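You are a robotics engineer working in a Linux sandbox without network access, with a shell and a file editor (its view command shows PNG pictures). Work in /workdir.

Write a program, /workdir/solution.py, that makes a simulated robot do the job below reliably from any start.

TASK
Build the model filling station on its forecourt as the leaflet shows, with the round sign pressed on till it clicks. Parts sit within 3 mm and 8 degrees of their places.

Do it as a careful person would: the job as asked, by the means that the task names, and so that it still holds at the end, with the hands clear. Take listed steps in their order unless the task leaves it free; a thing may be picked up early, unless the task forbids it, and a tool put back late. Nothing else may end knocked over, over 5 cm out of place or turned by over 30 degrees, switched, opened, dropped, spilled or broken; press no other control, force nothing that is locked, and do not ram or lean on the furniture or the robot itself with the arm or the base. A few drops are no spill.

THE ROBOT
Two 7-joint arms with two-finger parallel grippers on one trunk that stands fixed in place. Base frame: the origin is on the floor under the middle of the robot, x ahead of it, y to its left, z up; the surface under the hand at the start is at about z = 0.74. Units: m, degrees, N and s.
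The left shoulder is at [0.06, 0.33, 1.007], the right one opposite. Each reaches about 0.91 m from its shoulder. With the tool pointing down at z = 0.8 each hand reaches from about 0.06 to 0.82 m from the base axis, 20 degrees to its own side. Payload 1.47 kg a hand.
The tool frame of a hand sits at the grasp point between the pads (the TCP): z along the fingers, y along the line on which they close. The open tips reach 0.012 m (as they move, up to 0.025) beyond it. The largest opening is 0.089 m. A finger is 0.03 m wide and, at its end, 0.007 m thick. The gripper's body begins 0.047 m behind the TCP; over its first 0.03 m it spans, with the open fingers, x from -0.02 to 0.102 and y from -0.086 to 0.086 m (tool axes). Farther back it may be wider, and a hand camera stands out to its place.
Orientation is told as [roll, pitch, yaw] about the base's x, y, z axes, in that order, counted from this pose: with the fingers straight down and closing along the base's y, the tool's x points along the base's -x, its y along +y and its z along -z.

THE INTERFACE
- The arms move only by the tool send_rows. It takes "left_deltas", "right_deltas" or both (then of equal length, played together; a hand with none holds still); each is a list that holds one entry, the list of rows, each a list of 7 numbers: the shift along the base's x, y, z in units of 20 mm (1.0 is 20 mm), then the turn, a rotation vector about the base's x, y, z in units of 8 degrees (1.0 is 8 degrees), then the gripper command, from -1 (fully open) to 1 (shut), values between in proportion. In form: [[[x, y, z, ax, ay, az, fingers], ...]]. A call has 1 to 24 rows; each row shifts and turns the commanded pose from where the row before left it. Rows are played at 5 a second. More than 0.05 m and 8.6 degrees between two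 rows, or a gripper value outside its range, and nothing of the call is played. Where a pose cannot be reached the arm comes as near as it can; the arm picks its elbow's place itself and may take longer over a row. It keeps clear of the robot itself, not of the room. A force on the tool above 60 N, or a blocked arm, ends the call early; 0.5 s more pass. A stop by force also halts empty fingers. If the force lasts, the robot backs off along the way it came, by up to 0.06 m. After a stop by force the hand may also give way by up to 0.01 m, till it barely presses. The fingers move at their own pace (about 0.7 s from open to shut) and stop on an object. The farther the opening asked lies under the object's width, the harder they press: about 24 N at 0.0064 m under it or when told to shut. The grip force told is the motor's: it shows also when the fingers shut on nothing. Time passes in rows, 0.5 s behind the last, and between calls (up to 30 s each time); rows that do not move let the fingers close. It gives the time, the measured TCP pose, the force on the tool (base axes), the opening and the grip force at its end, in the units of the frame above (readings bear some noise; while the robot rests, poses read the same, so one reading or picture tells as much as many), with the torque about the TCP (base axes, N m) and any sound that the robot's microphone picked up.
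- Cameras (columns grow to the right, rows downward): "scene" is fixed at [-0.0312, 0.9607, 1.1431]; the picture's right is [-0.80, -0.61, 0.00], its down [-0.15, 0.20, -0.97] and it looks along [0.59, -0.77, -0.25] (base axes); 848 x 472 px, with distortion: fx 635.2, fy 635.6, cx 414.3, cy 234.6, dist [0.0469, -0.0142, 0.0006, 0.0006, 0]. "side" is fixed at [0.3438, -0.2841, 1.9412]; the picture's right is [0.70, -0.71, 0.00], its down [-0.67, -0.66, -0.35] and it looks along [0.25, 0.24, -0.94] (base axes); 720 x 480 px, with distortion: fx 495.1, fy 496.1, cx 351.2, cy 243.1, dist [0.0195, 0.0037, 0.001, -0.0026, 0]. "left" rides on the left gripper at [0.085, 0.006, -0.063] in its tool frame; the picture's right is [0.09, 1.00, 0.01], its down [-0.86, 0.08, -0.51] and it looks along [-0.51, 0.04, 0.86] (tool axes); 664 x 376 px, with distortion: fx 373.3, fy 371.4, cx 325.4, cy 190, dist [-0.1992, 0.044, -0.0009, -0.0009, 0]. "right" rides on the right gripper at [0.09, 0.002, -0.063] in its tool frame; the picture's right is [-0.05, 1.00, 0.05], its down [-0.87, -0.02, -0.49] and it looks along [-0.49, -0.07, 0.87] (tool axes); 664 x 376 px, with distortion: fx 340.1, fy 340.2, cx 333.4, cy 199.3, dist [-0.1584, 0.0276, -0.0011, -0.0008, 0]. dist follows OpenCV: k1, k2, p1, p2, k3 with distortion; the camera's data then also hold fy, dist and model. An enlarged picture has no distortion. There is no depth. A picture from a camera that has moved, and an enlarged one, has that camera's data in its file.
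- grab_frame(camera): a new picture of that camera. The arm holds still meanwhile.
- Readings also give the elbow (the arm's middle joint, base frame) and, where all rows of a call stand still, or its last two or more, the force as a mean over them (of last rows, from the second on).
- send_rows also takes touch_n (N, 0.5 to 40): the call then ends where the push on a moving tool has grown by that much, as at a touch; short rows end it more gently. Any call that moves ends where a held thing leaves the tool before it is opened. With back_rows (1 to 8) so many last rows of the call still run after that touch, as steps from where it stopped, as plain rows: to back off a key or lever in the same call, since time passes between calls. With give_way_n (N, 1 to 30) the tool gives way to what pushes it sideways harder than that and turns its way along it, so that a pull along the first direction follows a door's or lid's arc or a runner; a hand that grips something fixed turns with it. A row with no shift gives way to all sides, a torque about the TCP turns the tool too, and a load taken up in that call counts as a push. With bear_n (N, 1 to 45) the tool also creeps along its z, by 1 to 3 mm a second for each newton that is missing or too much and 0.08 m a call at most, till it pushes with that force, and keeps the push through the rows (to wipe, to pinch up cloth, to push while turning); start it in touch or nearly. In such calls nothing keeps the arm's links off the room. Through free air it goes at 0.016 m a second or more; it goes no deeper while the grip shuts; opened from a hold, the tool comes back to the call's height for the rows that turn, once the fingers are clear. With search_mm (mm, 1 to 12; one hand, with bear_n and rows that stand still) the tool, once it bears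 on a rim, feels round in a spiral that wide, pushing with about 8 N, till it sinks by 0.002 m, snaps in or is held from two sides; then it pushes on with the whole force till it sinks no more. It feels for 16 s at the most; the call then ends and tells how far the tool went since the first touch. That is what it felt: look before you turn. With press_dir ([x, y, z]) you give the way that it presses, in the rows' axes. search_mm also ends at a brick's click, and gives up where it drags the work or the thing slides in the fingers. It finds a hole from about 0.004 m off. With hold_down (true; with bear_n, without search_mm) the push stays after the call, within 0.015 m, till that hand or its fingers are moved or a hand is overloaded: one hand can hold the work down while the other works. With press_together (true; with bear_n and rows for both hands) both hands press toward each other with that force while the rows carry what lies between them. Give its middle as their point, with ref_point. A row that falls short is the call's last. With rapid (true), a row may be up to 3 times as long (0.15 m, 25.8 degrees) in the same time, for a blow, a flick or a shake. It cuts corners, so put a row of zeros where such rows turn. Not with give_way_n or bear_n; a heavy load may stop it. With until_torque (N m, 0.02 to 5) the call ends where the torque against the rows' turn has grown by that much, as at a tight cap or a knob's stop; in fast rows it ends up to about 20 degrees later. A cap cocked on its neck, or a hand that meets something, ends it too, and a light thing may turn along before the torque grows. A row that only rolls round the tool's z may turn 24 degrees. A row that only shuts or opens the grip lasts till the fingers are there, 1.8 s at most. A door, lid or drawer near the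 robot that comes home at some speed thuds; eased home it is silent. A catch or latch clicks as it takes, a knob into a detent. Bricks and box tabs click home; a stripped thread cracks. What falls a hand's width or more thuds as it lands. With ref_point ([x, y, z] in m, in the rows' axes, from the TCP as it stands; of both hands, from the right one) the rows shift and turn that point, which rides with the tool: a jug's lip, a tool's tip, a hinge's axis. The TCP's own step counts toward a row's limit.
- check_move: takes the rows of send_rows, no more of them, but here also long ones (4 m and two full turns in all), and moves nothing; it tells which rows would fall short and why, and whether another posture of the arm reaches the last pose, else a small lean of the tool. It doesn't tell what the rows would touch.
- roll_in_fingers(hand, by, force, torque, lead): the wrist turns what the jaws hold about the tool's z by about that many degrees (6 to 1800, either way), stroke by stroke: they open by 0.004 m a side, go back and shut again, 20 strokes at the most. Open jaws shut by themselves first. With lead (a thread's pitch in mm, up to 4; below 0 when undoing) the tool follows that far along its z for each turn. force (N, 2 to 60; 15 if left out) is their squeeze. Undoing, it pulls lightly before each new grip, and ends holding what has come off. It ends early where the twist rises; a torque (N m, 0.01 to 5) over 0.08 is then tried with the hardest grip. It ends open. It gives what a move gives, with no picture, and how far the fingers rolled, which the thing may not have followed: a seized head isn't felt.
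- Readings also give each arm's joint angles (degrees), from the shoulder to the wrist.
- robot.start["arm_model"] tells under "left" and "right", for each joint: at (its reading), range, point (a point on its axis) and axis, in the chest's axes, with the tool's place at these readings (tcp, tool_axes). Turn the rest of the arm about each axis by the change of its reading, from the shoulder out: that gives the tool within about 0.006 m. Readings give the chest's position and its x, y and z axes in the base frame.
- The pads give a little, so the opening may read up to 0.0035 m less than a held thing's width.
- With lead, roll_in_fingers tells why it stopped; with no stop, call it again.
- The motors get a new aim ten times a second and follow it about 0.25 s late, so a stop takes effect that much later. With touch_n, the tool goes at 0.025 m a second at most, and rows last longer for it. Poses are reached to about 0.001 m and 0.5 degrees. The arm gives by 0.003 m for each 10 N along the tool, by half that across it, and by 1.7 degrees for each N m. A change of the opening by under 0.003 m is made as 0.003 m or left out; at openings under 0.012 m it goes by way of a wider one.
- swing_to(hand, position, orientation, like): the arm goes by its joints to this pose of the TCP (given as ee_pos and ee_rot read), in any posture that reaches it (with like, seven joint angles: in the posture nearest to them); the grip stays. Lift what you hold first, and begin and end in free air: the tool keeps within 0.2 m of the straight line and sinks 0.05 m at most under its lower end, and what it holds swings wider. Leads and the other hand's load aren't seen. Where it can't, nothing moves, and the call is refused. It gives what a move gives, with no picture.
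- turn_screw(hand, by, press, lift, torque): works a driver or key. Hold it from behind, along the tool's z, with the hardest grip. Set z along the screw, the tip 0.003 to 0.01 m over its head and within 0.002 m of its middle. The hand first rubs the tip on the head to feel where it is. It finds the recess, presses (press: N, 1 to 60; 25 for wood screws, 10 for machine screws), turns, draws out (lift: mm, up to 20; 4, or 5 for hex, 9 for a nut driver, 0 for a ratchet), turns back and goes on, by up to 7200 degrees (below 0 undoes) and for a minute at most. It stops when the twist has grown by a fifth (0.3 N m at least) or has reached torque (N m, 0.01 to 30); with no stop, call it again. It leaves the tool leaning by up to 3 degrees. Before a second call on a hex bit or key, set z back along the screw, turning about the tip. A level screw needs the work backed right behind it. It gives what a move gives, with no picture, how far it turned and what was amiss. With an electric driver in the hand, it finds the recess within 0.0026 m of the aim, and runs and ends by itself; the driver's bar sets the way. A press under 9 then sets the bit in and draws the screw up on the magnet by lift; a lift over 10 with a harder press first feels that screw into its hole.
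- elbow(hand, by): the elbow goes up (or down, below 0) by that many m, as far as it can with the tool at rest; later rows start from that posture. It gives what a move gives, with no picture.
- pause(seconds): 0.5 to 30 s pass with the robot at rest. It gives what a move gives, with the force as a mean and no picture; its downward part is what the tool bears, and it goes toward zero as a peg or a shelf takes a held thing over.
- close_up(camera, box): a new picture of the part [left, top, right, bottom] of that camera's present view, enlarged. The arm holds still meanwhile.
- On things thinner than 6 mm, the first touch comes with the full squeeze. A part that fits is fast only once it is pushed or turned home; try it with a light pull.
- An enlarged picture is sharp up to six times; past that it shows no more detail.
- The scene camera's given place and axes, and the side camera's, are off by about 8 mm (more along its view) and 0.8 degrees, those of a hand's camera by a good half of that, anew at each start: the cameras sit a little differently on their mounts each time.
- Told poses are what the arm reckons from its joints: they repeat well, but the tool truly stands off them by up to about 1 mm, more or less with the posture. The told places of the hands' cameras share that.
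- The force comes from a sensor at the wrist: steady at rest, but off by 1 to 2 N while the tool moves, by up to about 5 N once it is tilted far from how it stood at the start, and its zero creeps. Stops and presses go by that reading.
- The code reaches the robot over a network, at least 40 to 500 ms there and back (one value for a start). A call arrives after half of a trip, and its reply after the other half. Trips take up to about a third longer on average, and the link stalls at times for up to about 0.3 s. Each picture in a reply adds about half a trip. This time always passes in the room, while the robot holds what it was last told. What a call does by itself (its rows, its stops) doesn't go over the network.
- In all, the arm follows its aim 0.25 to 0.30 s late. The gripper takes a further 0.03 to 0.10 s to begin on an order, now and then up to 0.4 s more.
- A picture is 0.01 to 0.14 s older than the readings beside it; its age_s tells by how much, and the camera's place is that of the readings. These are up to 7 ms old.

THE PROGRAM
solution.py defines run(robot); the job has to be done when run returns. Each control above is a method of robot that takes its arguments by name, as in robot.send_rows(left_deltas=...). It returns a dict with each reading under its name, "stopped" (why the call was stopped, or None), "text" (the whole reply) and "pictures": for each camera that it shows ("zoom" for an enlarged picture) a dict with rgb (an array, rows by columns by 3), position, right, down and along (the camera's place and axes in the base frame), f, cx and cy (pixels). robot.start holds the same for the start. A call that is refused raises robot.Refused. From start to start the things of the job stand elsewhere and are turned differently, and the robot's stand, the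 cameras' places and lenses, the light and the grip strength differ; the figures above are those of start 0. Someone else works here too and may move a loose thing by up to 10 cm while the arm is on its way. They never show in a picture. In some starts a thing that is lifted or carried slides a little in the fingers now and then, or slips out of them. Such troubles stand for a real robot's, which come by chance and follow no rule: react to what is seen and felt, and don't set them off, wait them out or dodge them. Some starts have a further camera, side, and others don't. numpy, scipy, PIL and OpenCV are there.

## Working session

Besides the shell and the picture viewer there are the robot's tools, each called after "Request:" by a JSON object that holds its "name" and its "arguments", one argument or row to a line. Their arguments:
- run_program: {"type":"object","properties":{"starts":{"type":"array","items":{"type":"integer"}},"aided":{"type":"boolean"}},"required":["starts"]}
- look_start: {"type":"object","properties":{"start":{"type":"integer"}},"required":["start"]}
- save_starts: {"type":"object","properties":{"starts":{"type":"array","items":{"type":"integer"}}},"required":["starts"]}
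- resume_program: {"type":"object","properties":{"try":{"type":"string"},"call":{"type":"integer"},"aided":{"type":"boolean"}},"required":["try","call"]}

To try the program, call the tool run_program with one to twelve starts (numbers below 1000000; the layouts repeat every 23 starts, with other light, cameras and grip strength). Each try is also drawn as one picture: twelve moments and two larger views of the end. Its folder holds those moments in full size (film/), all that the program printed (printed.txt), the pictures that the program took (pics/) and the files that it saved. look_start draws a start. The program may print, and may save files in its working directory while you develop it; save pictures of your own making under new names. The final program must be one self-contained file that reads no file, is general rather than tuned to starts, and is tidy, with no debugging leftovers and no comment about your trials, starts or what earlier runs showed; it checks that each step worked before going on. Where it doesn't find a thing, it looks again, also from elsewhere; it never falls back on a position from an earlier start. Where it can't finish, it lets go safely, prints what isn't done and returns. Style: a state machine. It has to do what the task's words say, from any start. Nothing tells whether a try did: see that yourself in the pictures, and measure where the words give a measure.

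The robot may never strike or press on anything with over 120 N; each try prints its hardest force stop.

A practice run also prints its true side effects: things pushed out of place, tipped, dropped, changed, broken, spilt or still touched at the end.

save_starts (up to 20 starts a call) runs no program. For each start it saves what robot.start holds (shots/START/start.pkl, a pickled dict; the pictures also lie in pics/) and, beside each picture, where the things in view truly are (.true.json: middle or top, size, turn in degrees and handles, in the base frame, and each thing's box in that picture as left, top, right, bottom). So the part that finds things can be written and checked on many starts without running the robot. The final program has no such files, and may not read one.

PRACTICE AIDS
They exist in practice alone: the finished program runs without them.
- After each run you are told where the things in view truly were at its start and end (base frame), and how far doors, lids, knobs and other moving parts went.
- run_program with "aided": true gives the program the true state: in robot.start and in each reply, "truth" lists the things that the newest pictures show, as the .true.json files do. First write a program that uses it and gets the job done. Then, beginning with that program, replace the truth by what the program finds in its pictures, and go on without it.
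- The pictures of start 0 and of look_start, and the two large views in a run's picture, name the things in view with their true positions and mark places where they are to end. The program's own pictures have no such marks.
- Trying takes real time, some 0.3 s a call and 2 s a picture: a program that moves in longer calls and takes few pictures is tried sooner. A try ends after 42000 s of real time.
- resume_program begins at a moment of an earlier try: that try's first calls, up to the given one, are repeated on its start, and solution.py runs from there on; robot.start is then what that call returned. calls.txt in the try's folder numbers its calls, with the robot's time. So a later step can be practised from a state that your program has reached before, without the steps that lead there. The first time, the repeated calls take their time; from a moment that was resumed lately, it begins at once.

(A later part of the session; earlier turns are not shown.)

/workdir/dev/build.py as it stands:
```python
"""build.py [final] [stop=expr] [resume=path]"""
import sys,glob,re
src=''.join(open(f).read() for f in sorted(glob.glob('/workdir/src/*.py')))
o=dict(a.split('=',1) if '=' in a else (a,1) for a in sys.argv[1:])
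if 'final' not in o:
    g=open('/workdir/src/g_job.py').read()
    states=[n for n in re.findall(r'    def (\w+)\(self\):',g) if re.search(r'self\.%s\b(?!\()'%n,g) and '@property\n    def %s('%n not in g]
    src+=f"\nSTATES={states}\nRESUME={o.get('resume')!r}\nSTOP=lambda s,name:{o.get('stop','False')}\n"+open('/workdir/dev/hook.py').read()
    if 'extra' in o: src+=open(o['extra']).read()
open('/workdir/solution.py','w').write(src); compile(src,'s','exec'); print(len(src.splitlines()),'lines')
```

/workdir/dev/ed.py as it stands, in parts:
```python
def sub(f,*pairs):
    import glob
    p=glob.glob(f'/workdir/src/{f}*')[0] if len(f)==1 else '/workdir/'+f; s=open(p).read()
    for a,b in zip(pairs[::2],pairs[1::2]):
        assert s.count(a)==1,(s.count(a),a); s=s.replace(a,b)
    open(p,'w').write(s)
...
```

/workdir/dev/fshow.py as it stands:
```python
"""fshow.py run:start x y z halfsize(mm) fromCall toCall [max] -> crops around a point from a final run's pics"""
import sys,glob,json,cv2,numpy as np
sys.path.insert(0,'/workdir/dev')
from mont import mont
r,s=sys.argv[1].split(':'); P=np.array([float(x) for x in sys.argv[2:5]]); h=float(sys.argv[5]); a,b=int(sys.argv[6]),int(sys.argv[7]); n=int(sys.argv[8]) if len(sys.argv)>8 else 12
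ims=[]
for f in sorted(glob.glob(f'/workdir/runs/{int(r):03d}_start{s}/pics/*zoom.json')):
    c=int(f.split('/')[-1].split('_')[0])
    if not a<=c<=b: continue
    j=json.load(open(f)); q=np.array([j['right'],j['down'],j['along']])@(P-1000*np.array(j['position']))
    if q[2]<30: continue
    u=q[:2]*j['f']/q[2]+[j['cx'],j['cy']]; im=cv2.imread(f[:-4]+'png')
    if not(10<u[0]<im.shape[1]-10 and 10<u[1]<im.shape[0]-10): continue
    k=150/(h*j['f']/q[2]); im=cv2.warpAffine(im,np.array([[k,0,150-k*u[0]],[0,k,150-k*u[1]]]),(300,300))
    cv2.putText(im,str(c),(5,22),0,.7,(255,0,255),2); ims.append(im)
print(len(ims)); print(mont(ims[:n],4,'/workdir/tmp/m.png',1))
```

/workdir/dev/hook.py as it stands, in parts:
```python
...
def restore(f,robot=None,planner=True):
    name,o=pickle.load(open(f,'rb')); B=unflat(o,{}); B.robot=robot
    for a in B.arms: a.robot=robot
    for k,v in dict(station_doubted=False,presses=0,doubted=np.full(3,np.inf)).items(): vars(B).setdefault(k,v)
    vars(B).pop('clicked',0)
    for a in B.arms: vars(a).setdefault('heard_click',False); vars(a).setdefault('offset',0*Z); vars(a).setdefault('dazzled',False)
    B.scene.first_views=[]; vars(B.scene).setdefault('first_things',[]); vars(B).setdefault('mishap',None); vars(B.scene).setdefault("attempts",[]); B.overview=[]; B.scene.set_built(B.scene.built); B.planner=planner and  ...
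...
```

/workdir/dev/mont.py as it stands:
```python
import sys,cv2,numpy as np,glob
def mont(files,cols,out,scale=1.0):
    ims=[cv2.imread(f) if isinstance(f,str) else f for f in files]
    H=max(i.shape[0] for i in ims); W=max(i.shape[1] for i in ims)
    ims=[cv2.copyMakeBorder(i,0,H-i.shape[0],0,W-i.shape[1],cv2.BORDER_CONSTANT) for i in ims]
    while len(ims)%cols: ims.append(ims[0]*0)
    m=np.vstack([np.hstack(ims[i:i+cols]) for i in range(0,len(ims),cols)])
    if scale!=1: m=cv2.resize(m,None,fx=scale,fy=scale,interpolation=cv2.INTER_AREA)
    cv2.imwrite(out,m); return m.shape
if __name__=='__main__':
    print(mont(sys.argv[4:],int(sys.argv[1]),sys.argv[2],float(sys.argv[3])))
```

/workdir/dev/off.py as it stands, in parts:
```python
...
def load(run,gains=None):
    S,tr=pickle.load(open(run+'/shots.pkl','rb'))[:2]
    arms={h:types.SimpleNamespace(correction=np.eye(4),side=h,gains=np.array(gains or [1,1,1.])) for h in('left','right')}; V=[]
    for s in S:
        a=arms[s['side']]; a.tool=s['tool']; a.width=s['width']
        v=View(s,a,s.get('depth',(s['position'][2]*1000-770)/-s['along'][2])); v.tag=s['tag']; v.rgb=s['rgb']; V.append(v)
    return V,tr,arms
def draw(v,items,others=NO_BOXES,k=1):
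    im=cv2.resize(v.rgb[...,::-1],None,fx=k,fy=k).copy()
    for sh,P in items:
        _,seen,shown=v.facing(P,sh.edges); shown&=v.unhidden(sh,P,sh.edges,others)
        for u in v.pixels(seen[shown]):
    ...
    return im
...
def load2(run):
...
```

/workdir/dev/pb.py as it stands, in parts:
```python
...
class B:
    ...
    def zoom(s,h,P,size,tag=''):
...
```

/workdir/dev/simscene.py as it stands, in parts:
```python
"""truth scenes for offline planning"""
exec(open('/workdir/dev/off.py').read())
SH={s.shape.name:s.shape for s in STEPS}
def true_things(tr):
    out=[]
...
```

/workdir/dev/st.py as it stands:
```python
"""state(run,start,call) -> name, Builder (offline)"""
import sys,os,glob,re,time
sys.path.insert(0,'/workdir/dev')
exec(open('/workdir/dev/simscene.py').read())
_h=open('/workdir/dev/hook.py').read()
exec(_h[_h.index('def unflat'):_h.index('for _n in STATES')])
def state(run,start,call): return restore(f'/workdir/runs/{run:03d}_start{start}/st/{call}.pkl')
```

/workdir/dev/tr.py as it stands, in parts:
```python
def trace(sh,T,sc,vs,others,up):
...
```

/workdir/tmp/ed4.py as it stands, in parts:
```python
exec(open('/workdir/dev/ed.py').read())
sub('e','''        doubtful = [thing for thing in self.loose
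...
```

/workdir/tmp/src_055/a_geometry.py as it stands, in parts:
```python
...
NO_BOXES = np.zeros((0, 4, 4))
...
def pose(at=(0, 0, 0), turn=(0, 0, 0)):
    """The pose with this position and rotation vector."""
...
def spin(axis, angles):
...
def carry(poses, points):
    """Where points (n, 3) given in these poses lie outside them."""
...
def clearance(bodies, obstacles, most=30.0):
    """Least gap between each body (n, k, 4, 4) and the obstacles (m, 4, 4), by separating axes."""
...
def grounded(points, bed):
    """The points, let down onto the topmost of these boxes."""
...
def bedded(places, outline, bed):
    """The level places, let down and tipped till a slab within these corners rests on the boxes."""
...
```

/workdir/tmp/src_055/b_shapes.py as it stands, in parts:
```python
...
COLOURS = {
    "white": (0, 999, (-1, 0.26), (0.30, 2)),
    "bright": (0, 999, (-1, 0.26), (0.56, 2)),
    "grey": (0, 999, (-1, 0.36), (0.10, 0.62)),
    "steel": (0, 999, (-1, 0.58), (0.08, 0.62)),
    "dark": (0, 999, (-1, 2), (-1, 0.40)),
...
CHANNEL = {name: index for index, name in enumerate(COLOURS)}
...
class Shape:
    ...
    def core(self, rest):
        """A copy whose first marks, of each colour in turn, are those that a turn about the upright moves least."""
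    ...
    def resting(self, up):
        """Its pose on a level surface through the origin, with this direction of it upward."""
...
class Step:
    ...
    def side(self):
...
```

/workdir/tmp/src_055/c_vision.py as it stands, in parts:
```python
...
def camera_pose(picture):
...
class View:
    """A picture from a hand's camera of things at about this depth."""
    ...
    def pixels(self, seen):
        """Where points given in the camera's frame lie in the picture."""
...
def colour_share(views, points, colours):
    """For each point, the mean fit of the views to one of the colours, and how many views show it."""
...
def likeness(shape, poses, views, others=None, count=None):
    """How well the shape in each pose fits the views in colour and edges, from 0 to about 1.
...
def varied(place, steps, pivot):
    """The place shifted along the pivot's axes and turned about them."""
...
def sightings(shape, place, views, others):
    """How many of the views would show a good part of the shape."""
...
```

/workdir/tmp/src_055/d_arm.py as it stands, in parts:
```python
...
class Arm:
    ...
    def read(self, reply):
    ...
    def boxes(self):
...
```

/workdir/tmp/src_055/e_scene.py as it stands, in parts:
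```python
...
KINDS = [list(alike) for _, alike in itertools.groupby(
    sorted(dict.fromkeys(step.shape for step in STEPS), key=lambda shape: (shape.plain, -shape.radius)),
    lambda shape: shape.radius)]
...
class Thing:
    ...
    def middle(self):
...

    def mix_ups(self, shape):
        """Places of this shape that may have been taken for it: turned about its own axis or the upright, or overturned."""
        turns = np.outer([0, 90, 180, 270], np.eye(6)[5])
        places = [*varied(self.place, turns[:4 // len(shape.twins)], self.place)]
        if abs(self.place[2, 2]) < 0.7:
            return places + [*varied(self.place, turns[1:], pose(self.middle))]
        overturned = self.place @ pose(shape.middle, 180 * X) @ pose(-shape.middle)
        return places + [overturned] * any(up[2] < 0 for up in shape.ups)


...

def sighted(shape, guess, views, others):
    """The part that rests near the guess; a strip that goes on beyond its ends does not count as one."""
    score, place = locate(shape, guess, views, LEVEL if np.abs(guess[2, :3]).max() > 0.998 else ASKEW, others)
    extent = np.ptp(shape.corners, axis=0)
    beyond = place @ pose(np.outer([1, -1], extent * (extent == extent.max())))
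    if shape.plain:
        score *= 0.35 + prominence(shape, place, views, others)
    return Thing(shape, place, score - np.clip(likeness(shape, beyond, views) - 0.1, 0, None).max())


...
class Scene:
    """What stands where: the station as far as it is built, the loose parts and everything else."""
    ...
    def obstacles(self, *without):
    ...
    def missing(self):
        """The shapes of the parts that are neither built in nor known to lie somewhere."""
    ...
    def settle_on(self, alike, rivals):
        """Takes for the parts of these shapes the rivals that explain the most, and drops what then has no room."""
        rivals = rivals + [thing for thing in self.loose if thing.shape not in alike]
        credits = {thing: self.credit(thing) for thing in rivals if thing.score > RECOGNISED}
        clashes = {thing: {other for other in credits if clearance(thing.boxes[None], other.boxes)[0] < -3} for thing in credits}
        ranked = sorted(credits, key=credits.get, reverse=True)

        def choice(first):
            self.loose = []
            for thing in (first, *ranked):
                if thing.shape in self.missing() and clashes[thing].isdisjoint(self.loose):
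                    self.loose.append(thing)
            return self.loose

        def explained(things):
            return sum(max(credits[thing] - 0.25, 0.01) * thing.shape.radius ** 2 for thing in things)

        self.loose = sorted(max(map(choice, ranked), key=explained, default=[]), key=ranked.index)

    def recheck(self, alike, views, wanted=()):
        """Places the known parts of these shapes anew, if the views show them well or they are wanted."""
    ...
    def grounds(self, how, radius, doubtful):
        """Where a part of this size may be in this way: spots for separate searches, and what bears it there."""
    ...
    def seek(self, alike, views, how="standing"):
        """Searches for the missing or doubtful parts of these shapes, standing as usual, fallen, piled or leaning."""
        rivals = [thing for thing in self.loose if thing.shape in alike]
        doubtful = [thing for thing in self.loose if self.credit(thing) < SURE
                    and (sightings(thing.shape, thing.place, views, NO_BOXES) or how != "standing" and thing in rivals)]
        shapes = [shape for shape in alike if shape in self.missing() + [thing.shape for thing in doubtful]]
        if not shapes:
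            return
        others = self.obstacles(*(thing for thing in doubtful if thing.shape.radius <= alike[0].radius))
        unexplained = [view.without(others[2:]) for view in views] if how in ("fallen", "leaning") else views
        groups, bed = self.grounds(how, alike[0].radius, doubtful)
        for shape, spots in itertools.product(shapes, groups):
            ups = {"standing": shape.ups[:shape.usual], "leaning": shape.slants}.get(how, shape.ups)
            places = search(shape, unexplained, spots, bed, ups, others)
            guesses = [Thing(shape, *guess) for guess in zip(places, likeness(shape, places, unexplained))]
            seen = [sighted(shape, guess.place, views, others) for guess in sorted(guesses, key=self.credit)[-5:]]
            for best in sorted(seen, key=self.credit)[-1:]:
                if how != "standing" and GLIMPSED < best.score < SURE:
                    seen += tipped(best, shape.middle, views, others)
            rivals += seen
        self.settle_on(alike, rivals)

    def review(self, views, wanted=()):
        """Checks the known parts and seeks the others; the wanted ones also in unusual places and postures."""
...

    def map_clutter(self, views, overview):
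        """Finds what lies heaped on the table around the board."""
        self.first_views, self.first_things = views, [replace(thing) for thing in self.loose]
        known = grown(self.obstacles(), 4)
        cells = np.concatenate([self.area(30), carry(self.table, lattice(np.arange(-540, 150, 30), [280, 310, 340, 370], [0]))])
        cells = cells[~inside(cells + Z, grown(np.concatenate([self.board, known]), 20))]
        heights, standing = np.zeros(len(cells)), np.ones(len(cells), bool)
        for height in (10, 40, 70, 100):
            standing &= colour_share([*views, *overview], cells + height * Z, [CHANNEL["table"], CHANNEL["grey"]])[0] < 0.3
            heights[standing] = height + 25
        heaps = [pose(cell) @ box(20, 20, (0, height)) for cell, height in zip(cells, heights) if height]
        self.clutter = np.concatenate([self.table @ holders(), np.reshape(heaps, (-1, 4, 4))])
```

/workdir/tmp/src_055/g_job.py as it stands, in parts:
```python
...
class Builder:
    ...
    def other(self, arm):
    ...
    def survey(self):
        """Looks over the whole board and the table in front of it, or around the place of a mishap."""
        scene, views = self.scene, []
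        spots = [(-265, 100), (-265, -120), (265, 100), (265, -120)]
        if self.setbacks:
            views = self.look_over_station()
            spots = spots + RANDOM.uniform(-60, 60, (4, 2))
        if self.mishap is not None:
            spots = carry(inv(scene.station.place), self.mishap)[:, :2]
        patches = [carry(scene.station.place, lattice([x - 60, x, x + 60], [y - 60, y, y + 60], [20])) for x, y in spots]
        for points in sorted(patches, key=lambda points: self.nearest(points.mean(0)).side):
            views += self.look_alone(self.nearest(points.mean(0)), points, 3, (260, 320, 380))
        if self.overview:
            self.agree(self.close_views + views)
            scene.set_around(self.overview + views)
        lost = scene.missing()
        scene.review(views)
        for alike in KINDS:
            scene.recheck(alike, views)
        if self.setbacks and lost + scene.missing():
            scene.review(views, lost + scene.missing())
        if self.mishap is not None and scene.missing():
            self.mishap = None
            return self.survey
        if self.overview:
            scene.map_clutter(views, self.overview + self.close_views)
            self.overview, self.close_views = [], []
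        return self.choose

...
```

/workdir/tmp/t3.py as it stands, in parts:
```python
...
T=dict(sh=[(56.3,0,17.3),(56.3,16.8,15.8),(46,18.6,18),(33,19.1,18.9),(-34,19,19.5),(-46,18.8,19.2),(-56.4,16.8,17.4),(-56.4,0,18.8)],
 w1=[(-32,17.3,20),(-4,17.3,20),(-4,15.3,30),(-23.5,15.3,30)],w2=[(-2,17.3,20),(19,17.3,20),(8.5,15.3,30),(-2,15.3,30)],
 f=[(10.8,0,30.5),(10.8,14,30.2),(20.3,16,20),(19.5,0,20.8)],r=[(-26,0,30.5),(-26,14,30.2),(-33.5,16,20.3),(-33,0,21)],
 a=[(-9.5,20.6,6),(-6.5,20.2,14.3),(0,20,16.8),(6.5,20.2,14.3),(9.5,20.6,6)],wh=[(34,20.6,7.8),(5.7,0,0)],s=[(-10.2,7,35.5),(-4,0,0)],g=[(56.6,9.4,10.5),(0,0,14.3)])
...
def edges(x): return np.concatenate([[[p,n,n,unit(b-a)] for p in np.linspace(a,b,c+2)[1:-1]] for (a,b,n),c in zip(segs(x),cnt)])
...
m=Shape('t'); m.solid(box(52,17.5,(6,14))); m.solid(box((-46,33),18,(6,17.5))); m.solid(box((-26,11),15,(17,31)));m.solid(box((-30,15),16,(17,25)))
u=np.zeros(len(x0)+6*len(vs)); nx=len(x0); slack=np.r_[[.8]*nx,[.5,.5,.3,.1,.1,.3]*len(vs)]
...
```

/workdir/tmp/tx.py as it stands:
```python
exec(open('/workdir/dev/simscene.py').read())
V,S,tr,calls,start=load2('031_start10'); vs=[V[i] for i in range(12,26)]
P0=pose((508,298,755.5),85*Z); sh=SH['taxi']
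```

```bash
cd /workdir && python3 dev/build.py "stop=name=='choose'" && cat dev/tr.py
```

```text
2425 lines
def trace(sh,T,sc,vs,others,up):
    un=[v.without(others[2:]) for v in vs]; bed=np.concatenate([sc.floor,sc.table@holders(),sc.station.boxes])
    def near(L,D=7,Aa=20): 
        d=norm(carry(L,sh.middle)[:,0]-T.middle,axis=1); a=apart(L[:,None],T.place@sh.twins)[1].min(1); return np.nonzero((d<D)&(a<Aa))[0]
    global likeliest; _l=likeliest
    def likeliest(shape,poses,views,count,keep):
        o=_l(shape,poses,views,count,keep); i=near(poses[o]) if len(poses) else []
        print('  stage',count,len(poses),'keep',keep,'rank',i[:3]); return o[:keep]
    g,bed=sc.grounds("fallen",40,[]); P=search(sh,un,g[ZONE],bed,up,others); print(len(P),near(P)); G=sorted([Thing(sh,*g) for g in zip(P,likeness(sh,P,un))],key=sc.credit)[-6:]
    for p in [g.place for g in G]:
        t=sighted(sh,p,vs,others); print(carry(inv(sc.station.place),t.middle).round(),likeness(sh,p[None],un).round(2),round(t.score,2),norm(t.middle-T.middle).round())
    likeliest=_l; print('true',likeness(sh,T.place[None],un).round(2))
def firsts(B,run):
    c0=int(re.search(r'== choose call (\d+)',open(f'/workdir/runs/{run}/log.txt').read())[1])
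    B.scene.first_views=[V[i] for i,x in enumerate(S) if x['tag']=='survey' and x['call']<=c0]
    for v in B.scene.first_views: arm=B.arms[v.arm.side=='right']; v.arm.correction=arm.correction; v.arm.offset=arm.offset
```

Request:
{"name": "run_program", "arguments": {
  "starts": [1043],
  "aided": true
}}

```text
start 1043: the program ran to its end; ended at 142 s after 81 calls; force stops 0; side effects: none; picture: runs/057_start1043/film.png
truly, at the start (base frame, m): shop front middle [0.761, 0.245, 0.793], turned 90.0 degrees; long shop wall middle [0.673, 0.237, 0.793], turned 93.0 degrees; short shop wall middle [0.729, 0.27, 0.793], turned -168.0 degrees; short shop wall middle [0.708, 0.206, 0.793], turned 180.0 degrees; shop roof middle [0.576, 0.265, 0.765], turned -80.0 degrees; red fuel pump middle [0.643, -0.25, 0.785], turned -162.0 degrees; green fuel pump middle [0.674, -0.272, 0.785], turned 171.0 degrees; canopy column middle [0.73, -0.223, 0.806], turned 78.0 degrees; canopy column middle [0.731, -0.263, 0.806], turned 82.0 degrees; station canopy middle [0.469, -0.239, 0.761], turned -48.0 degrees; sign pole middle [0.764, -0.339, 0.805], turned 93.0 degrees; model taxi middle [0.466, 0.218, 0.768], turned -130.0 degrees; round sign middle [0.595, -0.349, 0.762], turned 150.0 degrees; plaster forecourt middle [0.605, -0.016, 0.765], turned -90.0 degrees; blue project board middle [0.635, -0.016, 0.757], turned -90.0 degrees
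truly, at the end (base frame, m): shop front middle [0.761, 0.245, 0.793], turned 90.0 degrees; long shop wall middle [0.673, 0.237, 0.793], turned 93.0 degrees; short shop wall middle [0.729, 0.27, 0.793], turned -168.0 degrees; short shop wall middle [0.708, 0.206, 0.793], turned 180.0 degrees; shop roof middle [0.576, 0.265, 0.765], turned -80.0 degrees; red fuel pump middle [0.643, -0.25, 0.785], turned -162.0 degrees; green fuel pump middle [0.674, -0.272, 0.785], turned 171.0 degrees; canopy column middle [0.73, -0.223, 0.806], turned 78.0 degrees; canopy column middle [0.731, -0.263, 0.806], turned 82.0 degrees; station canopy middle [0.469, -0.239, 0.761], turned -48.0 degrees; sign pole middle [0.764, -0.339, 0.805], turned 93.0 degrees; model taxi middle [0.466, 0.218, 0.768], turned -130.0 degrees; round sign middle [0.595, -0.349, 0.762], turned 150.0 degrees; plaster forecourt middle [0.605, -0.016, 0.765], turned -90.0 degrees; blue project board middle [0.635, -0.016, 0.757], turned -90.0 degrees; model filling station leaflet middle [0.891, -0.382, 0.88], turned -90.0 degrees
Not done: short wall, short wall, long wall, shop front, roof, red pump, green pump, column, column, canopy, pole, sign, taxi, click of the sign
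goals shop fr 641,-99,799; long wa 685,-99,799; short w 663,-48,799; short w 663,-150,799; roof 663,-99,842; red pum 594,43,797; green p 594,3,797; column 594,83,812; column 594,-37,812; canopy 594,23,863; pole 543,-135,809; taxi 540,23,787; sign 543,-135,879; F [605.6, -16.9, 771.3]
robot 141 s real 248 s calls 81 pics 26 MB 733
```

```bash
cd /workdir && export OMP_NUM_THREADS=1 && grep -A13 'review' runs/057_start1043/log.txt | cut -c1-70; cat > tmp/t1.py <<'E'
exec(open('/workdir/dev/st.py').read()); exec(open('/workdir/dev/tr.py').read())
V,S,tr,calls,start=load2('057_start1043'); _,B=restore('/workdir/runs/057_start1043/st/81.pkl',planner=False); sc=B.scene
vs=[V[i] for i,x in enumerate(S) if x['tag']=='survey']
for v in vs: arm=B.arms[v.arm.side=='right']; v.arm.correction=arm.correction; v.arm.offset=arm.offset
sh=SH['roof']; T=[t for t in true_things(tr) if t.shape is sh][0]
print(sighted(sh,T.place,vs,sc.obstacles()).score, [round(sighted(sh,T.place,[v],sc.obstacles()).score,2) for v in vs])
ZONE=1; trace(sh,T,sc,vs,sc.obstacles(),[Z])
E
python3 tmp/t1.py
```

```text
   review 79s missing [] 
     red pump 0.83 [643.1, -250.7, 755.8] [-0.0, 0.0, 18.6] 
     long wall 0.81 [673.5, 236.6, 756.0] [0.1, -0.1, 92.9] 
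     short wall 0.69 [708.6, 204.6, 756.0] [-0.3, 0.1, 89.3] 
     canopy 0.69 [470.4, -239.4, 754.3] [-2.9, 4.2, 131.6] 
     sign 0.61 [581.7, -372.8, 762.8] [91.9, 0.5, 150.2] 
     pole 0.59 [764.2, -339.7, 755.7] [0.1, 0.1, 91.1] 
     column 0.57 [731.3, -263.4, 756.4] [0.2, -0.1, -8.5] 
     short wall 0.53 [729.5, 269.9, 756.4] [-0.2, -0.3, 101.6] 
     taxi 0.52 [467.9, 218.9, 752.1] [0.6, 6.8, -129.9] 
     shop front 0.51 [761.1, 244.5, 756.3] [-0.1, -0.0, 89.8] 
     column 0.49 [730.8, -224.0, 755.6] [0.0, -0.2, -11.8] 
     roof 0.49 [577.4, 263.9, 755.3] [-0.3, -0.2, 100.2] 
     green pump 0.43 [674.0, -272.7, 755.7] [-0.3, -0.2, -9.1]
0.4883223996874846 [np.float64(0.47), np.float64(0.43), np.float64(0.39), np.float64(0.82), np.float64(0.33), np.float64(0.23), np.float64(0.0), np.float64(0.0), np.float64(0.0), np.float64(0.0), np.float64(0.0), np.float64(0.0)]
  stage 14 65796 keep 1500 rank []
  stage 30 12000 keep 2000 rank []
  stage 150 2000 keep 1200 rank []
80 []
[[ 295. -119.    6.]] [0.03] 0.03 584.0
[[ 169. -130.   13.]] [0.03] 0.02 462.0
[[349. 109.  52.]] [0.03] 0.04 649.0
[[351. 186.  71.]] [0.04] 0.03 673.0
[[ 137. -123.   13.]] [0.04] 0.03 429.0
[[ 154. -123.   12.]] [0.04] 0.03 446.0
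true [0.08]
```

```bash
cd /workdir && export OMP_NUM_THREADS=1 && cat > dev/fin.py <<'E'
def fviews(run,B,a,b,width=89):
    """views of a final run between calls a and b, with the calibration of Builder B"""
    import json; out=[]
    for f in sorted(glob.glob(f'/workdir/runs/{run}/pics/*zoom.json'),key=lambda f:int(f.split('/')[-1].split('_')[0])):
        c=int(f.split('/')[-1].split('_')[0])
        if not a<=c<=b: continue
        j=json.load(open(f)); j['rgb']=cv2.imread(f[:-4]+'png')[...,::-1].copy()
        arm=min(B.arms,key=lambda m:abs(FOCAL[m.side]-j['f']))
        ns=types.SimpleNamespace(offset=arm.offset,correction=arm.correction,side=arm.side,gains=arm.gains,tool=pose(arm.offset)@camera_pose(j)@inv(arm.told_mount),width=width)
        v=View(j,ns,(j['position'][2]*1000-770)/-j['along'][2]); v.n=c; out.append(v)
    return out
E
cat > tmp/t2.py <<'E'
exec(open('/workdir/dev/st.py').read()); exec(open('/workdir/dev/tr.py').read()); exec(open('/workdir/dev/fin.py').read())
V,S,tr,calls,start=load2('057_start1043'); _,B=restore('/workdir/runs/057_start1043/st/81.pkl',planner=False); sc=B.scene
FOCAL={x['side']:x['f'] for x in S}; print(FOCAL,[a.gains for a in B.arms])
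sh=SH['roof']; T=[t for t in sc.loose if t.shape is sh][0]
vs=fviews('056_start1043',B,64,100); print([v.n for v in vs])
print(sighted(sh,T.place,vs,sc.obstacles(T)).score)
ZONE=1; trace(sh,T,sc,vs,sc.obstacles(T),[Z])
vs=fviews('056_start1043',B,100,420,30)
print([(v.n,v.arm.side[0],round(float(likeness(sh,T.place[None],[v],sc.obstacles(T))[0]),2)) for v in vs if sightings(sh,T.place,[v],sc.obstacles(T))])
E
python3 tmp/t2.py
```

```text
{'left': 293.8, 'right': 307.9} [array([0.95265152, 1.02235772, 1.02862986]), array([0.92901235, 1.03436426, 1.04513889])]
[65, 67, 71, 73, 77, 79, 85, 88, 92, 94, 96, 98]
0.5953889195852127
  stage 14 68790 keep 1500 rank []
  stage 30 12000 keep 2000 rank []
  stage 150 2000 keep 1200 rank []
80 []
[[ 158. -122.   12.]] [0.04] 0.02 449.0
[[-309. -121.   -6.]] [0.04] 0.08 97.0
[[349. 183.  73.]] [0.05] 0.04 669.0
[[-281.  -29.   -1.]] [0.05] 0.4 6.0
[[-282.  -29.    0.]] [0.05] 0.28 7.0
[[-281.  -27.    2.]] [0.05] 0.28 9.0
true [0.58]
[(103, 'l', 0.37), (109, 'l', 0.27), (113, 'l', 0.57), (152, 'l', 0.29), (154, 'l', 0.22), (157, 'l', 0.55), (163, 'l', 0.47), (191, 'r', 0.01), (194, 'l', 0.16), (196, 'l', 0.79), (199, 'l', 0.33), (204, 'l', 0.55), (250, 'r', 0.15), (255, 'l', 0.45), (257, 'l', 0.15), (260, 'l', 0.13), (264, 'l', 0.46), (299, 'r', 0.21), (306, 'r', 0.53), (311, 'l', 0.35), (313, 'l', 0.59), (316, 'l', 0.4), (318, 'l', 0.29), (320, 'l', 0.5), (322, 'l', 0.4), (326, 'r', 0.3), (328, 'r', 0.02), (337, 'r', 0.02), (345, 'r', 0.1), (351, 'r', 0.32), (356, 'l', 0.33), (358, 'l', 0.35), (362, 'l', 0.64), (365, 'l', 0.31), (368, 'l', 0.49), (370, 'l', 0.36), (392, 'r', 0.16), (396, 'r', 0.2), (399, 'r', 0.51), (404, 'l', 0.14), (406, 'l', 0.37), (408, 'l', 0.72), (410, 'l', 0.45), (412, 'l', 0.36), (414, 'l', 0.8)]
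```

```bash
cd /workdir && export OMP_NUM_THREADS=1 && head -5 tmp/t2.py > tmp/t3.py && cat >> tmp/t3.py <<'E'
rest=sh.resting(Z); c=sh.core(rest)
print([(list(COLOURS)[ch],*p[0].round().astype(int).tolist(),'n',*p[1].round().astype(int).tolist(),round(float(w),2)) for ch,p,w in zip(c.channels[:14],c.spots,c.weights)])
print([(*p[0].round().astype(int).tolist(),'d',*p[3].round().astype(int).tolist()) for p in c.edges[:14]])
P=varied(T.place,np.outer(np.arange(-90,91,15),np.eye(6)[5]),T.place)
print(likeness(c,P,vs,count=14).round(2))
g,bed=sc.grounds("standing",40,[]); gr=grounded(T.middle[None]*[1,1,0]+[0,0,sc.table[2,3]],bed); print(gr,T.place[:3,3])
print(colour_share(vs,gr+18*Z,[CHANNEL[k] for k in('bright','grey','red')]))
B0=bedded(pose(gr)@spin(Z,[90,100,120]),carry(rest,sh.corners),bed)@rest; print([pp(p) for p in B0], likeness(c,B0,vs,count=14))
E
python3 tmp/t3.py; grep -n "def bedded" -A32 src/a_geometry.py;  grep -n "def grounded" -A14 src/a_geometry.py
```

```text
{'left': 293.8, 'right': 307.9} [array([0.95265152, 1.02235772, 1.02862986]), array([0.92901235, 1.03436426, 1.04513889])]
[65, 67, 71, 73, 77, 79, 85, 88, 92, 94, 96, 98]
[('grey', 0, -10, 12, 'n', 0, 0, 1, 0.04), ('white', -4, -7, 15, 'n', 0, -1, 0, 0.05), ('red', 0, -26, 12, 'n', 0, 0, 1, 0.06), ('white', 4, -3, 18, 'n', 0, 0, 1, 0.03), ('grey', 0, 10, 12, 'n', 0, 0, 1, 0.04), ('red', 0, 26, 12, 'n', 0, 0, 1, 0.06), ('white', 4, 7, 15, 'n', 0, 1, 0, 0.05), ('grey', 0, 20, 12, 'n', 0, 0, 1, 0.04), ('red', 0, -28, 8, 'n', 0, -1, 0, 0.1), ('white', -4, 3, 18, 'n', 0, 0, 1, 0.03), ('grey', 0, -20, 12, 'n', 0, 0, 1, 0.04), ('red', 0, 28, 8, 'n', 0, 1, 0, 0.1), ('white', 9, 3, 15, 'n', 1, 0, 0, 0.05), ('grey', -22, 0, 12, 'n', 0, 0, 1, 0.04)]
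[(9, -2, 18, 'd', 0, 1, 0), (-9, -4, 12, 'd', 0, 1, 0), (-9, -7, 14, 'd', 0, 0, 1), (6, 7, 18, 'd', 1, 0, 0), (-6, -7, 18, 'd', 1, 0, 0), (-4, -7, 12, 'd', 1, 0, 0), (-4, 7, 18, 'd', 1, 0, 0), (-9, 7, 15, 'd', 0, 0, 1), (-9, -4, 18, 'd', 0, 1, 0), (9, -7, 14, 'd', 0, 0, 1), (6, -7, 12, 'd', 1, 0, 0), (-9, 0, 18, 'd', 0, 1, 0), (4, 7, 12, 'd', 1, 0, 0), (-6, 7, 12, 'd', 1, 0, 0)]
[0.1  0.11 0.07 0.04 0.1  0.31 0.44 0.33 0.1  0.05 0.06 0.07 0.09]
[[577.37483557 263.92836797 755.27544791]] [577.42887651 263.96461569 755.29398926]
(array([1.], dtype=float32), array([6], dtype=uint8))
['[577.4 263.9 755.3] [ 0.  0. 90.]', '[577.4 263.9 755.3] [  0.   0. 100.]', '[577.4 263.9 755.3] [  0.   0. 120.]'] [0.37577201 0.43769056 0.25333921]
171:def bedded(places, outline, bed):
172-    """The level places, let down and tipped till a slab within these corners rests on the boxes."""
173-    low, high = outline.min(0) + 2.5, outline.max(0) - 2.5
174-    sole = lattice(*[np.linspace(low[k], high[k], min(int((high - low)[k] / 7) + 2, 9)) for k in (0, 1)], [0])
175-    axes = rotate(spin(Z, np.arange(0, 360, 30)), X)
176-    tips = pose(turn=[0 * Z, *np.multiply.outer([4, 8, 13, 19, 26, 35], axes).reshape(-1, 3)])
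177-    rises, result = np.float32(sole @ tips[:, 2, :3].T), places.copy()
178-    for batch in np.array_split(result, len(result) // 1000 + 1):
179-        under = np.float32(grounded(carry(batch, sole), bed)[..., 2])
180-        batch[:, 2, 3], uneven = under[:, 0], np.ptp(under, axis=1) > 0
181-        heights = (under[uneven, :, None] - rises).max(1)
182-        batch[uneven, 2, 3] = heights.min(1)
183-        batch[uneven] = batch[uneven] @ tips[heights.argmin(1)]
184-    return result
185-
186-
187-def hidden(eye, points, boxes):
188-    """Which points have one of the boxes between them and the eye."""
189-    into = inv(boxes)
190-    begin = carry(into, eye[None])
191-    along = carry(into, points + unit(eye - points)) - begin + 1e-12
192-    near, far = (-1 - begin) / along, (1 - begin) / along
193-    enter, leave = np.minimum(near, far).max(-1), np.maximum(near, far).min(-1)
194-    return ((enter < leave) & (enter < 1) & (enter > 0)).any(0)
159:def grounded(points, bed):
160-    """The points, let down onto the topmost of these boxes."""
161-    def cells(points):
162-        return np.int32(points[..., :2] / 2 + [100, 500])
163-
164-    heights = np.zeros((1000, 1000))
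165-    for piece in sorted(carry(bed, CUBE), key=lambda piece: piece[:, 2].max()):
166-        cv2.fillConvexPoly(heights, cv2.convexHull(cells(piece)), piece[:, 2].max())
167-    cell = cells(points).clip(0, 999)
168-    return np.concatenate([points[..., :2], heights[cell[..., 1:], cell[..., :1]]], axis=-1)
169-
170-
171-def bedded(places, outline, bed):
172-    """The level places, let down and tipped till a slab within these corners rests on the boxes."""
173-    low, high = outline.min(0) + 2.5, outline.max(0) - 2.5
```

```bash
cd /workdir && export OMP_NUM_THREADS=1 && head -5 tmp/t2.py > tmp/t3.py && cat >> tmp/t3.py <<'E'
def show(): print(*[f'{t.shape.name} {t.score:.2f} {t.middle.round().astype(int).tolist()};' for t in sc.loose],[m.name for m in sc.missing()],flush=True)
sc.loose=[]; sc.first_things=[]
sc.review(vs); show()
[sc.recheck(k,vs) for k in KINDS]; show()
E
python3 tmp/t3.py; sed -n 296,330p runs/056_start1043/calls.txt | tr '\n' ';'
```

```text
{'left': 293.8, 'right': 307.9} [array([0.95265152, 1.02235772, 1.02862986]), array([0.92901235, 1.03436426, 1.04513889])]
[65, 67, 71, 73, 77, 79, 85, 88, 92, 94, 96, 98]
long wall 0.79 [673, 237, 794]; red pump 0.78 [643, -251, 785]; short wall 0.68 [708, 205, 794]; pole 0.64 [764, -340, 805]; canopy 0.62 [573, 284, 762]; shop front 0.60 [761, 245, 794]; short wall 0.59 [730, 270, 794]; sign 0.54 [595, -350, 762]; column 0.50 [730, -224, 806]; taxi 0.50 [466, 217, 769]; column 0.47 [731, -264, 807]; green pump 0.40 [674, -273, 785]; ['roof']
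long wall 0.79 [673, 237, 794]; red pump 0.78 [643, -251, 785]; short wall 0.69 [708, 205, 794]; shop front 0.65 [761, 245, 794]; pole 0.64 [764, -340, 805]; canopy 0.61 [573, 283, 762]; short wall 0.59 [730, 270, 794]; column 0.56 [731, -224, 807]; sign 0.55 [595, -350, 762]; column 0.53 [731, -264, 807]; taxi 0.50 [466, 217, 769]; green pump 0.45 [674, -273, 785]; ['roof']
296 586.2 s close_up;297 618.5 s swing_to;298 620.4 s swing_to;299 621.9 s swing_to;300 622.1 s close_up;301 624.8 s swing_to;302 626.8 s swing_to;303 626.9 s close_up;304 628.9 s swing_to;305 630.4 s swing_to;306 630.6 s close_up;307 633.1 s swing_to;308 635.2 s swing_to;309 635.4 s close_up;310 639.5 s swing_to;311 641.9 s swing_to;312 644.5 s swing_to;313 646.1 s swing_to;314 646.3 s close_up;315 649.4 s swing_to;316 649.5 s close_up;317 652.3 s swing_to;318 654.5 s swing_to;319 654.7 s close_up;320 656.6 s swing_to;321 658.0 s swing_to;322 658.2 s close_up;323 660.3 s swing_to;324 661.8 s swing_to;325 662.0 s close_up;326 664.7 s swing_to;327 664.9 s close_up;328 668.7 s swing_to;329 670.5 s swing_to;330 671.9 s swing_to;
```

```bash
cd /workdir && export OMP_NUM_THREADS=1 && head -5 tmp/t2.py > tmp/t3.py && cat >> tmp/t3.py <<'E'
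C=[t for t in sc.loose if t.shape.name=='canopy'][0]
sc.loose=[]; sc.first_things=[]
_s=Scene.settle_on
def so(s,a,r): print(*[f'{t.shape.name} {t.score:.2f} {pp(t.place)}\n' for t in r]); _s(s,a,r)
Scene.settle_on=so
sc.seek(KINDS[0],vs); print([[s.name for s in k] for k in KINDS])
t=sighted(C.shape,C.place,vs,sc.obstacles()); print(t.score,pp(t.place))
ims=[]
for P in (t.place,sc.loose[0].place):
  for v in [v for v in vs if sightings(C.shape,P,[v],NO_BOXES)][:4]:
    im=draw(v,[(C.shape,P)],k=2); u=v.pixels(carry(inv(v.camera)@P,C.shape.middle))[0]*2
    ims.append(cv2.warpAffine(im,np.array([[1,0,170-u[0]],[0,1,170-u[1]]]),(340,340)))
mont(ims,4,'/workdir/tmp/m.png',1)
E
python3 tmp/t3.py
```

```text
{'left': 293.8, 'right': 307.9} [array([0.95265152, 1.02235772, 1.02862986]), array([0.92901235, 1.03436426, 1.04513889])]
[65, 67, 71, 73, 77, 79, 85, 88, 92, 94, 96, 98]
canopy 0.38 [ 454.1 -221.6  751.4] [ -3.1   4.7 131.6]
 canopy 0.37 [580.5 243.9 755.3] [ 0.5 -1.1 99.8]
 canopy 0.61 [ 467.5 -237.1  751.9] [ -2.    5.3 131.9]
 canopy 0.58 [ 470.6 -239.4  754.6] [ -3.8   4.4 131.7]
 canopy 0.62 [573.3 283.6 756.4] [ -1.6  -0.7 100.6]

[['canopy'], ['long wall', 'shop front'], ['roof'], ['taxi'], ['column'], ['short wall'], ['red pump', 'green pump'], ['sign'], ['pole']]
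0.576064055530177 [ 470.7 -239.3  754.6] [ -4.    4.4 131.8]
```

View /workdir/tmp/m.png

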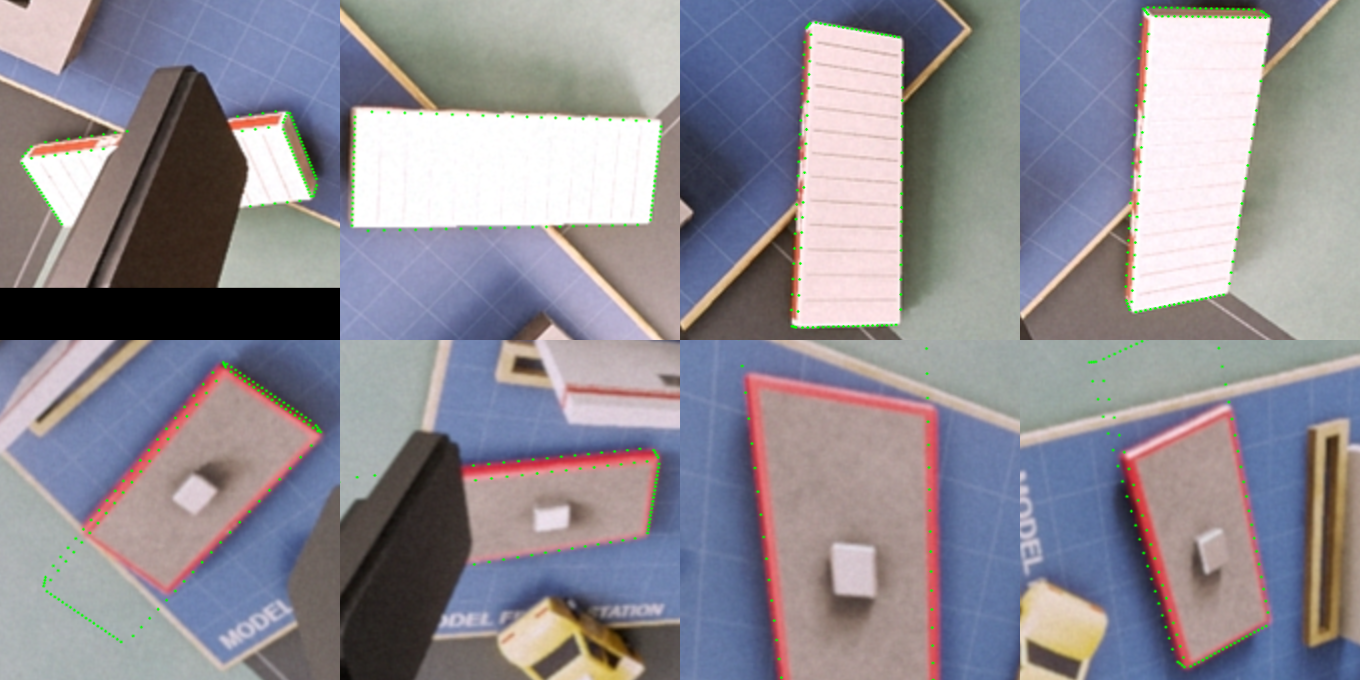

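```bash
cd /workdir && export OMP_NUM_THREADS=1 && cat dev/ed.py && python3 - <<'E'
exec(open('dev/ed.py').read())
sub('e','''def sighted(shape, guess''','''def explained(things, worth):
    """How much of the pictures these things account for."""
    return sum(max(worth(thing) - 0.25, 0.01) * thing.shape.radius ** 2 for thing in things)


def sighted(shape, guess''',
'''        def explained(things):
            return sum(max(credits[thing] - 0.25, 0.01) * thing.shape.radius ** 2 for thing in things)

        self.loose = sorted(max(map(choice, ranked), key=explained, default=[]), key=ranked.index)
''','''        best = max(map(choice, ranked), key=lambda things: explained(things, credits.get), default=[])
        self.loose = sorted(best, key=ranked.index)
''',
'''        clashes = {thing: {other for other in credits if clearance(thing.boxes[None], other.boxes)[0] < -3} for thing in credits}
''','''        clashes = {thing: set(filter(thing.overlaps, credits)) for thing in credits}
''',
'''    def mix_ups(self, shape):''','''    def overlaps(self, other):
        return clearance(self.boxes[None], other.boxes)[0] < -3

    def mix_ups(self, shape):''',
'''            seen = [sighted(shape, guess.place, views, others) for guess in sorted(guesses, key=self.credit)[-5:]]
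''','''            guesses = dict.fromkeys(guesses[:1] + sorted(guesses, key=self.credit)[-5:])
            seen = [sighted(shape, guess.place, views, others) for guess in guesses]
''',
'''    def map_clutter(self''','''    def reconsider(self, views):
        """Tries whether a missing or doubtful part has been taken for another, which then lies elsewhere."""
        for alike in KINDS:
            known, self.loose = self.loose, [thing for thing in self.loose if thing.shape in alike]
            self.seek(alike, views)
            others = [thing for thing in known if thing.shape not in alike]
            ousted = [thing for thing in others if any(map(thing.overlaps, self.loose))]
            self.loose += [thing for thing in others if thing not in ousted]
            for kind in KINDS:
                if any(thing.shape in kind for thing in ousted):
                    self.seek(kind, views)
            if not ousted or explained(self.loose, attrgetter("score")) <= explained(known, attrgetter("score")):
                self.loose = known

    def map_clutter(self''')
sub('g','''        scene.review(views)
        for alike in KINDS:''','''        scene.review(views)
        if self.mishap is None:
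            scene.reconsider(views)
        for alike in KINDS:''')
E
head -30 src/a_geometry.py
```

```text
def sub(f,*pairs):
    import glob
    p=glob.glob(f'/workdir/src/{f}*')[0] if len(f)==1 else '/workdir/'+f; s=open(p).read()
    for a,b in zip(pairs[::2],pairs[1::2]):
        assert s.count(a)==1,(s.count(a),a); s=s.replace(a,b)
    open(p,'w').write(s)
def between(f,a,b,new):
    import glob
    p=glob.glob(f'/workdir/src/{f}*')[0] if len(f)==1 else '/workdir/'+f; s=open(p).read()
    assert s.count(a)==1,(s.count(a),a); i=s.index(a); j=s.index(b,i+1) if b else len(s)
    open(p,'w').write(s[:i]+new+s[j:])
"""Builds the model filling station on its forecourt, in the order of the leaflet.

Lengths are in mm and angles in degrees.  A pose is a 4x4 matrix, and a box is the 4x4
matrix that maps the cube [-1, 1]^3 onto it.  Most functions also take stacks of them.
"""
import contextlib
import copy
import itertools
import re
import warnings
from collections import Counter
from dataclasses import dataclass, replace

import cv2
import numpy as np
from numpy.linalg import inv, norm
from scipy.spatial.transform import Rotation

warnings.filterwarnings("ignore", "Gimbal lock")


class Trouble(Exception):
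    """A step did not work out."""


# ---------------------------------------------------------------------------- geometry

X, Y, Z = np.eye(3)
CUBE = np.array(list(itertools.product((-1.0, 1.0), repeat=3)))
BASE = np.eye(4)
```

```bash
cd /workdir && export OMP_NUM_THREADS=1 && python3 - <<'E'
exec(open('dev/ed.py').read())
sub('a','from dataclasses import dataclass, replace\n','from dataclasses import dataclass, replace\nfrom operator import attrgetter\n')
E
head -5 tmp/t2.py > tmp/t3.py && cat >> tmp/t3.py <<'E'
def show(): print(*[f'{t.shape.name} {t.score:.2f} {t.middle.round().astype(int).tolist()};' for t in sc.loose],[m.name for m in sc.missing()],flush=True)
sc.loose=[]; sc.first_things=[]
sc.review(vs); show(); t=time.time()
sc.reconsider(vs); show(); print(time.time()-t)
E
python3 tmp/t3.py | tail -3; python3 dev/fshow.py 56:1043 469 -239 761 100 400 700 8
```

```text
long wall 0.79 [673, 237, 794]; red pump 0.78 [643, -251, 785]; short wall 0.68 [708, 205, 794]; pole 0.64 [764, -340, 805]; canopy 0.62 [573, 284, 762]; shop front 0.60 [761, 245, 794]; short wall 0.59 [730, 270, 794]; sign 0.55 [595, -350, 762]; column 0.51 [731, -224, 807]; taxi 0.50 [466, 217, 769]; column 0.47 [731, -264, 807]; green pump 0.40 [674, -273, 785]; ['roof']
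long wall 0.79 [673, 237, 794]; red pump 0.78 [643, -251, 785]; short wall 0.68 [708, 205, 794]; pole 0.64 [764, -340, 805]; shop front 0.60 [761, 245, 794]; roof 0.60 [577, 264, 764]; short wall 0.59 [730, 270, 794]; canopy 0.58 [470, -239, 761]; sign 0.55 [595, -350, 762]; column 0.51 [731, -224, 807]; taxi 0.50 [466, 217, 769]; column 0.47 [731, -264, 807]; green pump 0.40 [674, -273, 785]; []
24.02602481842041
56
(600, 1200, 3)
```

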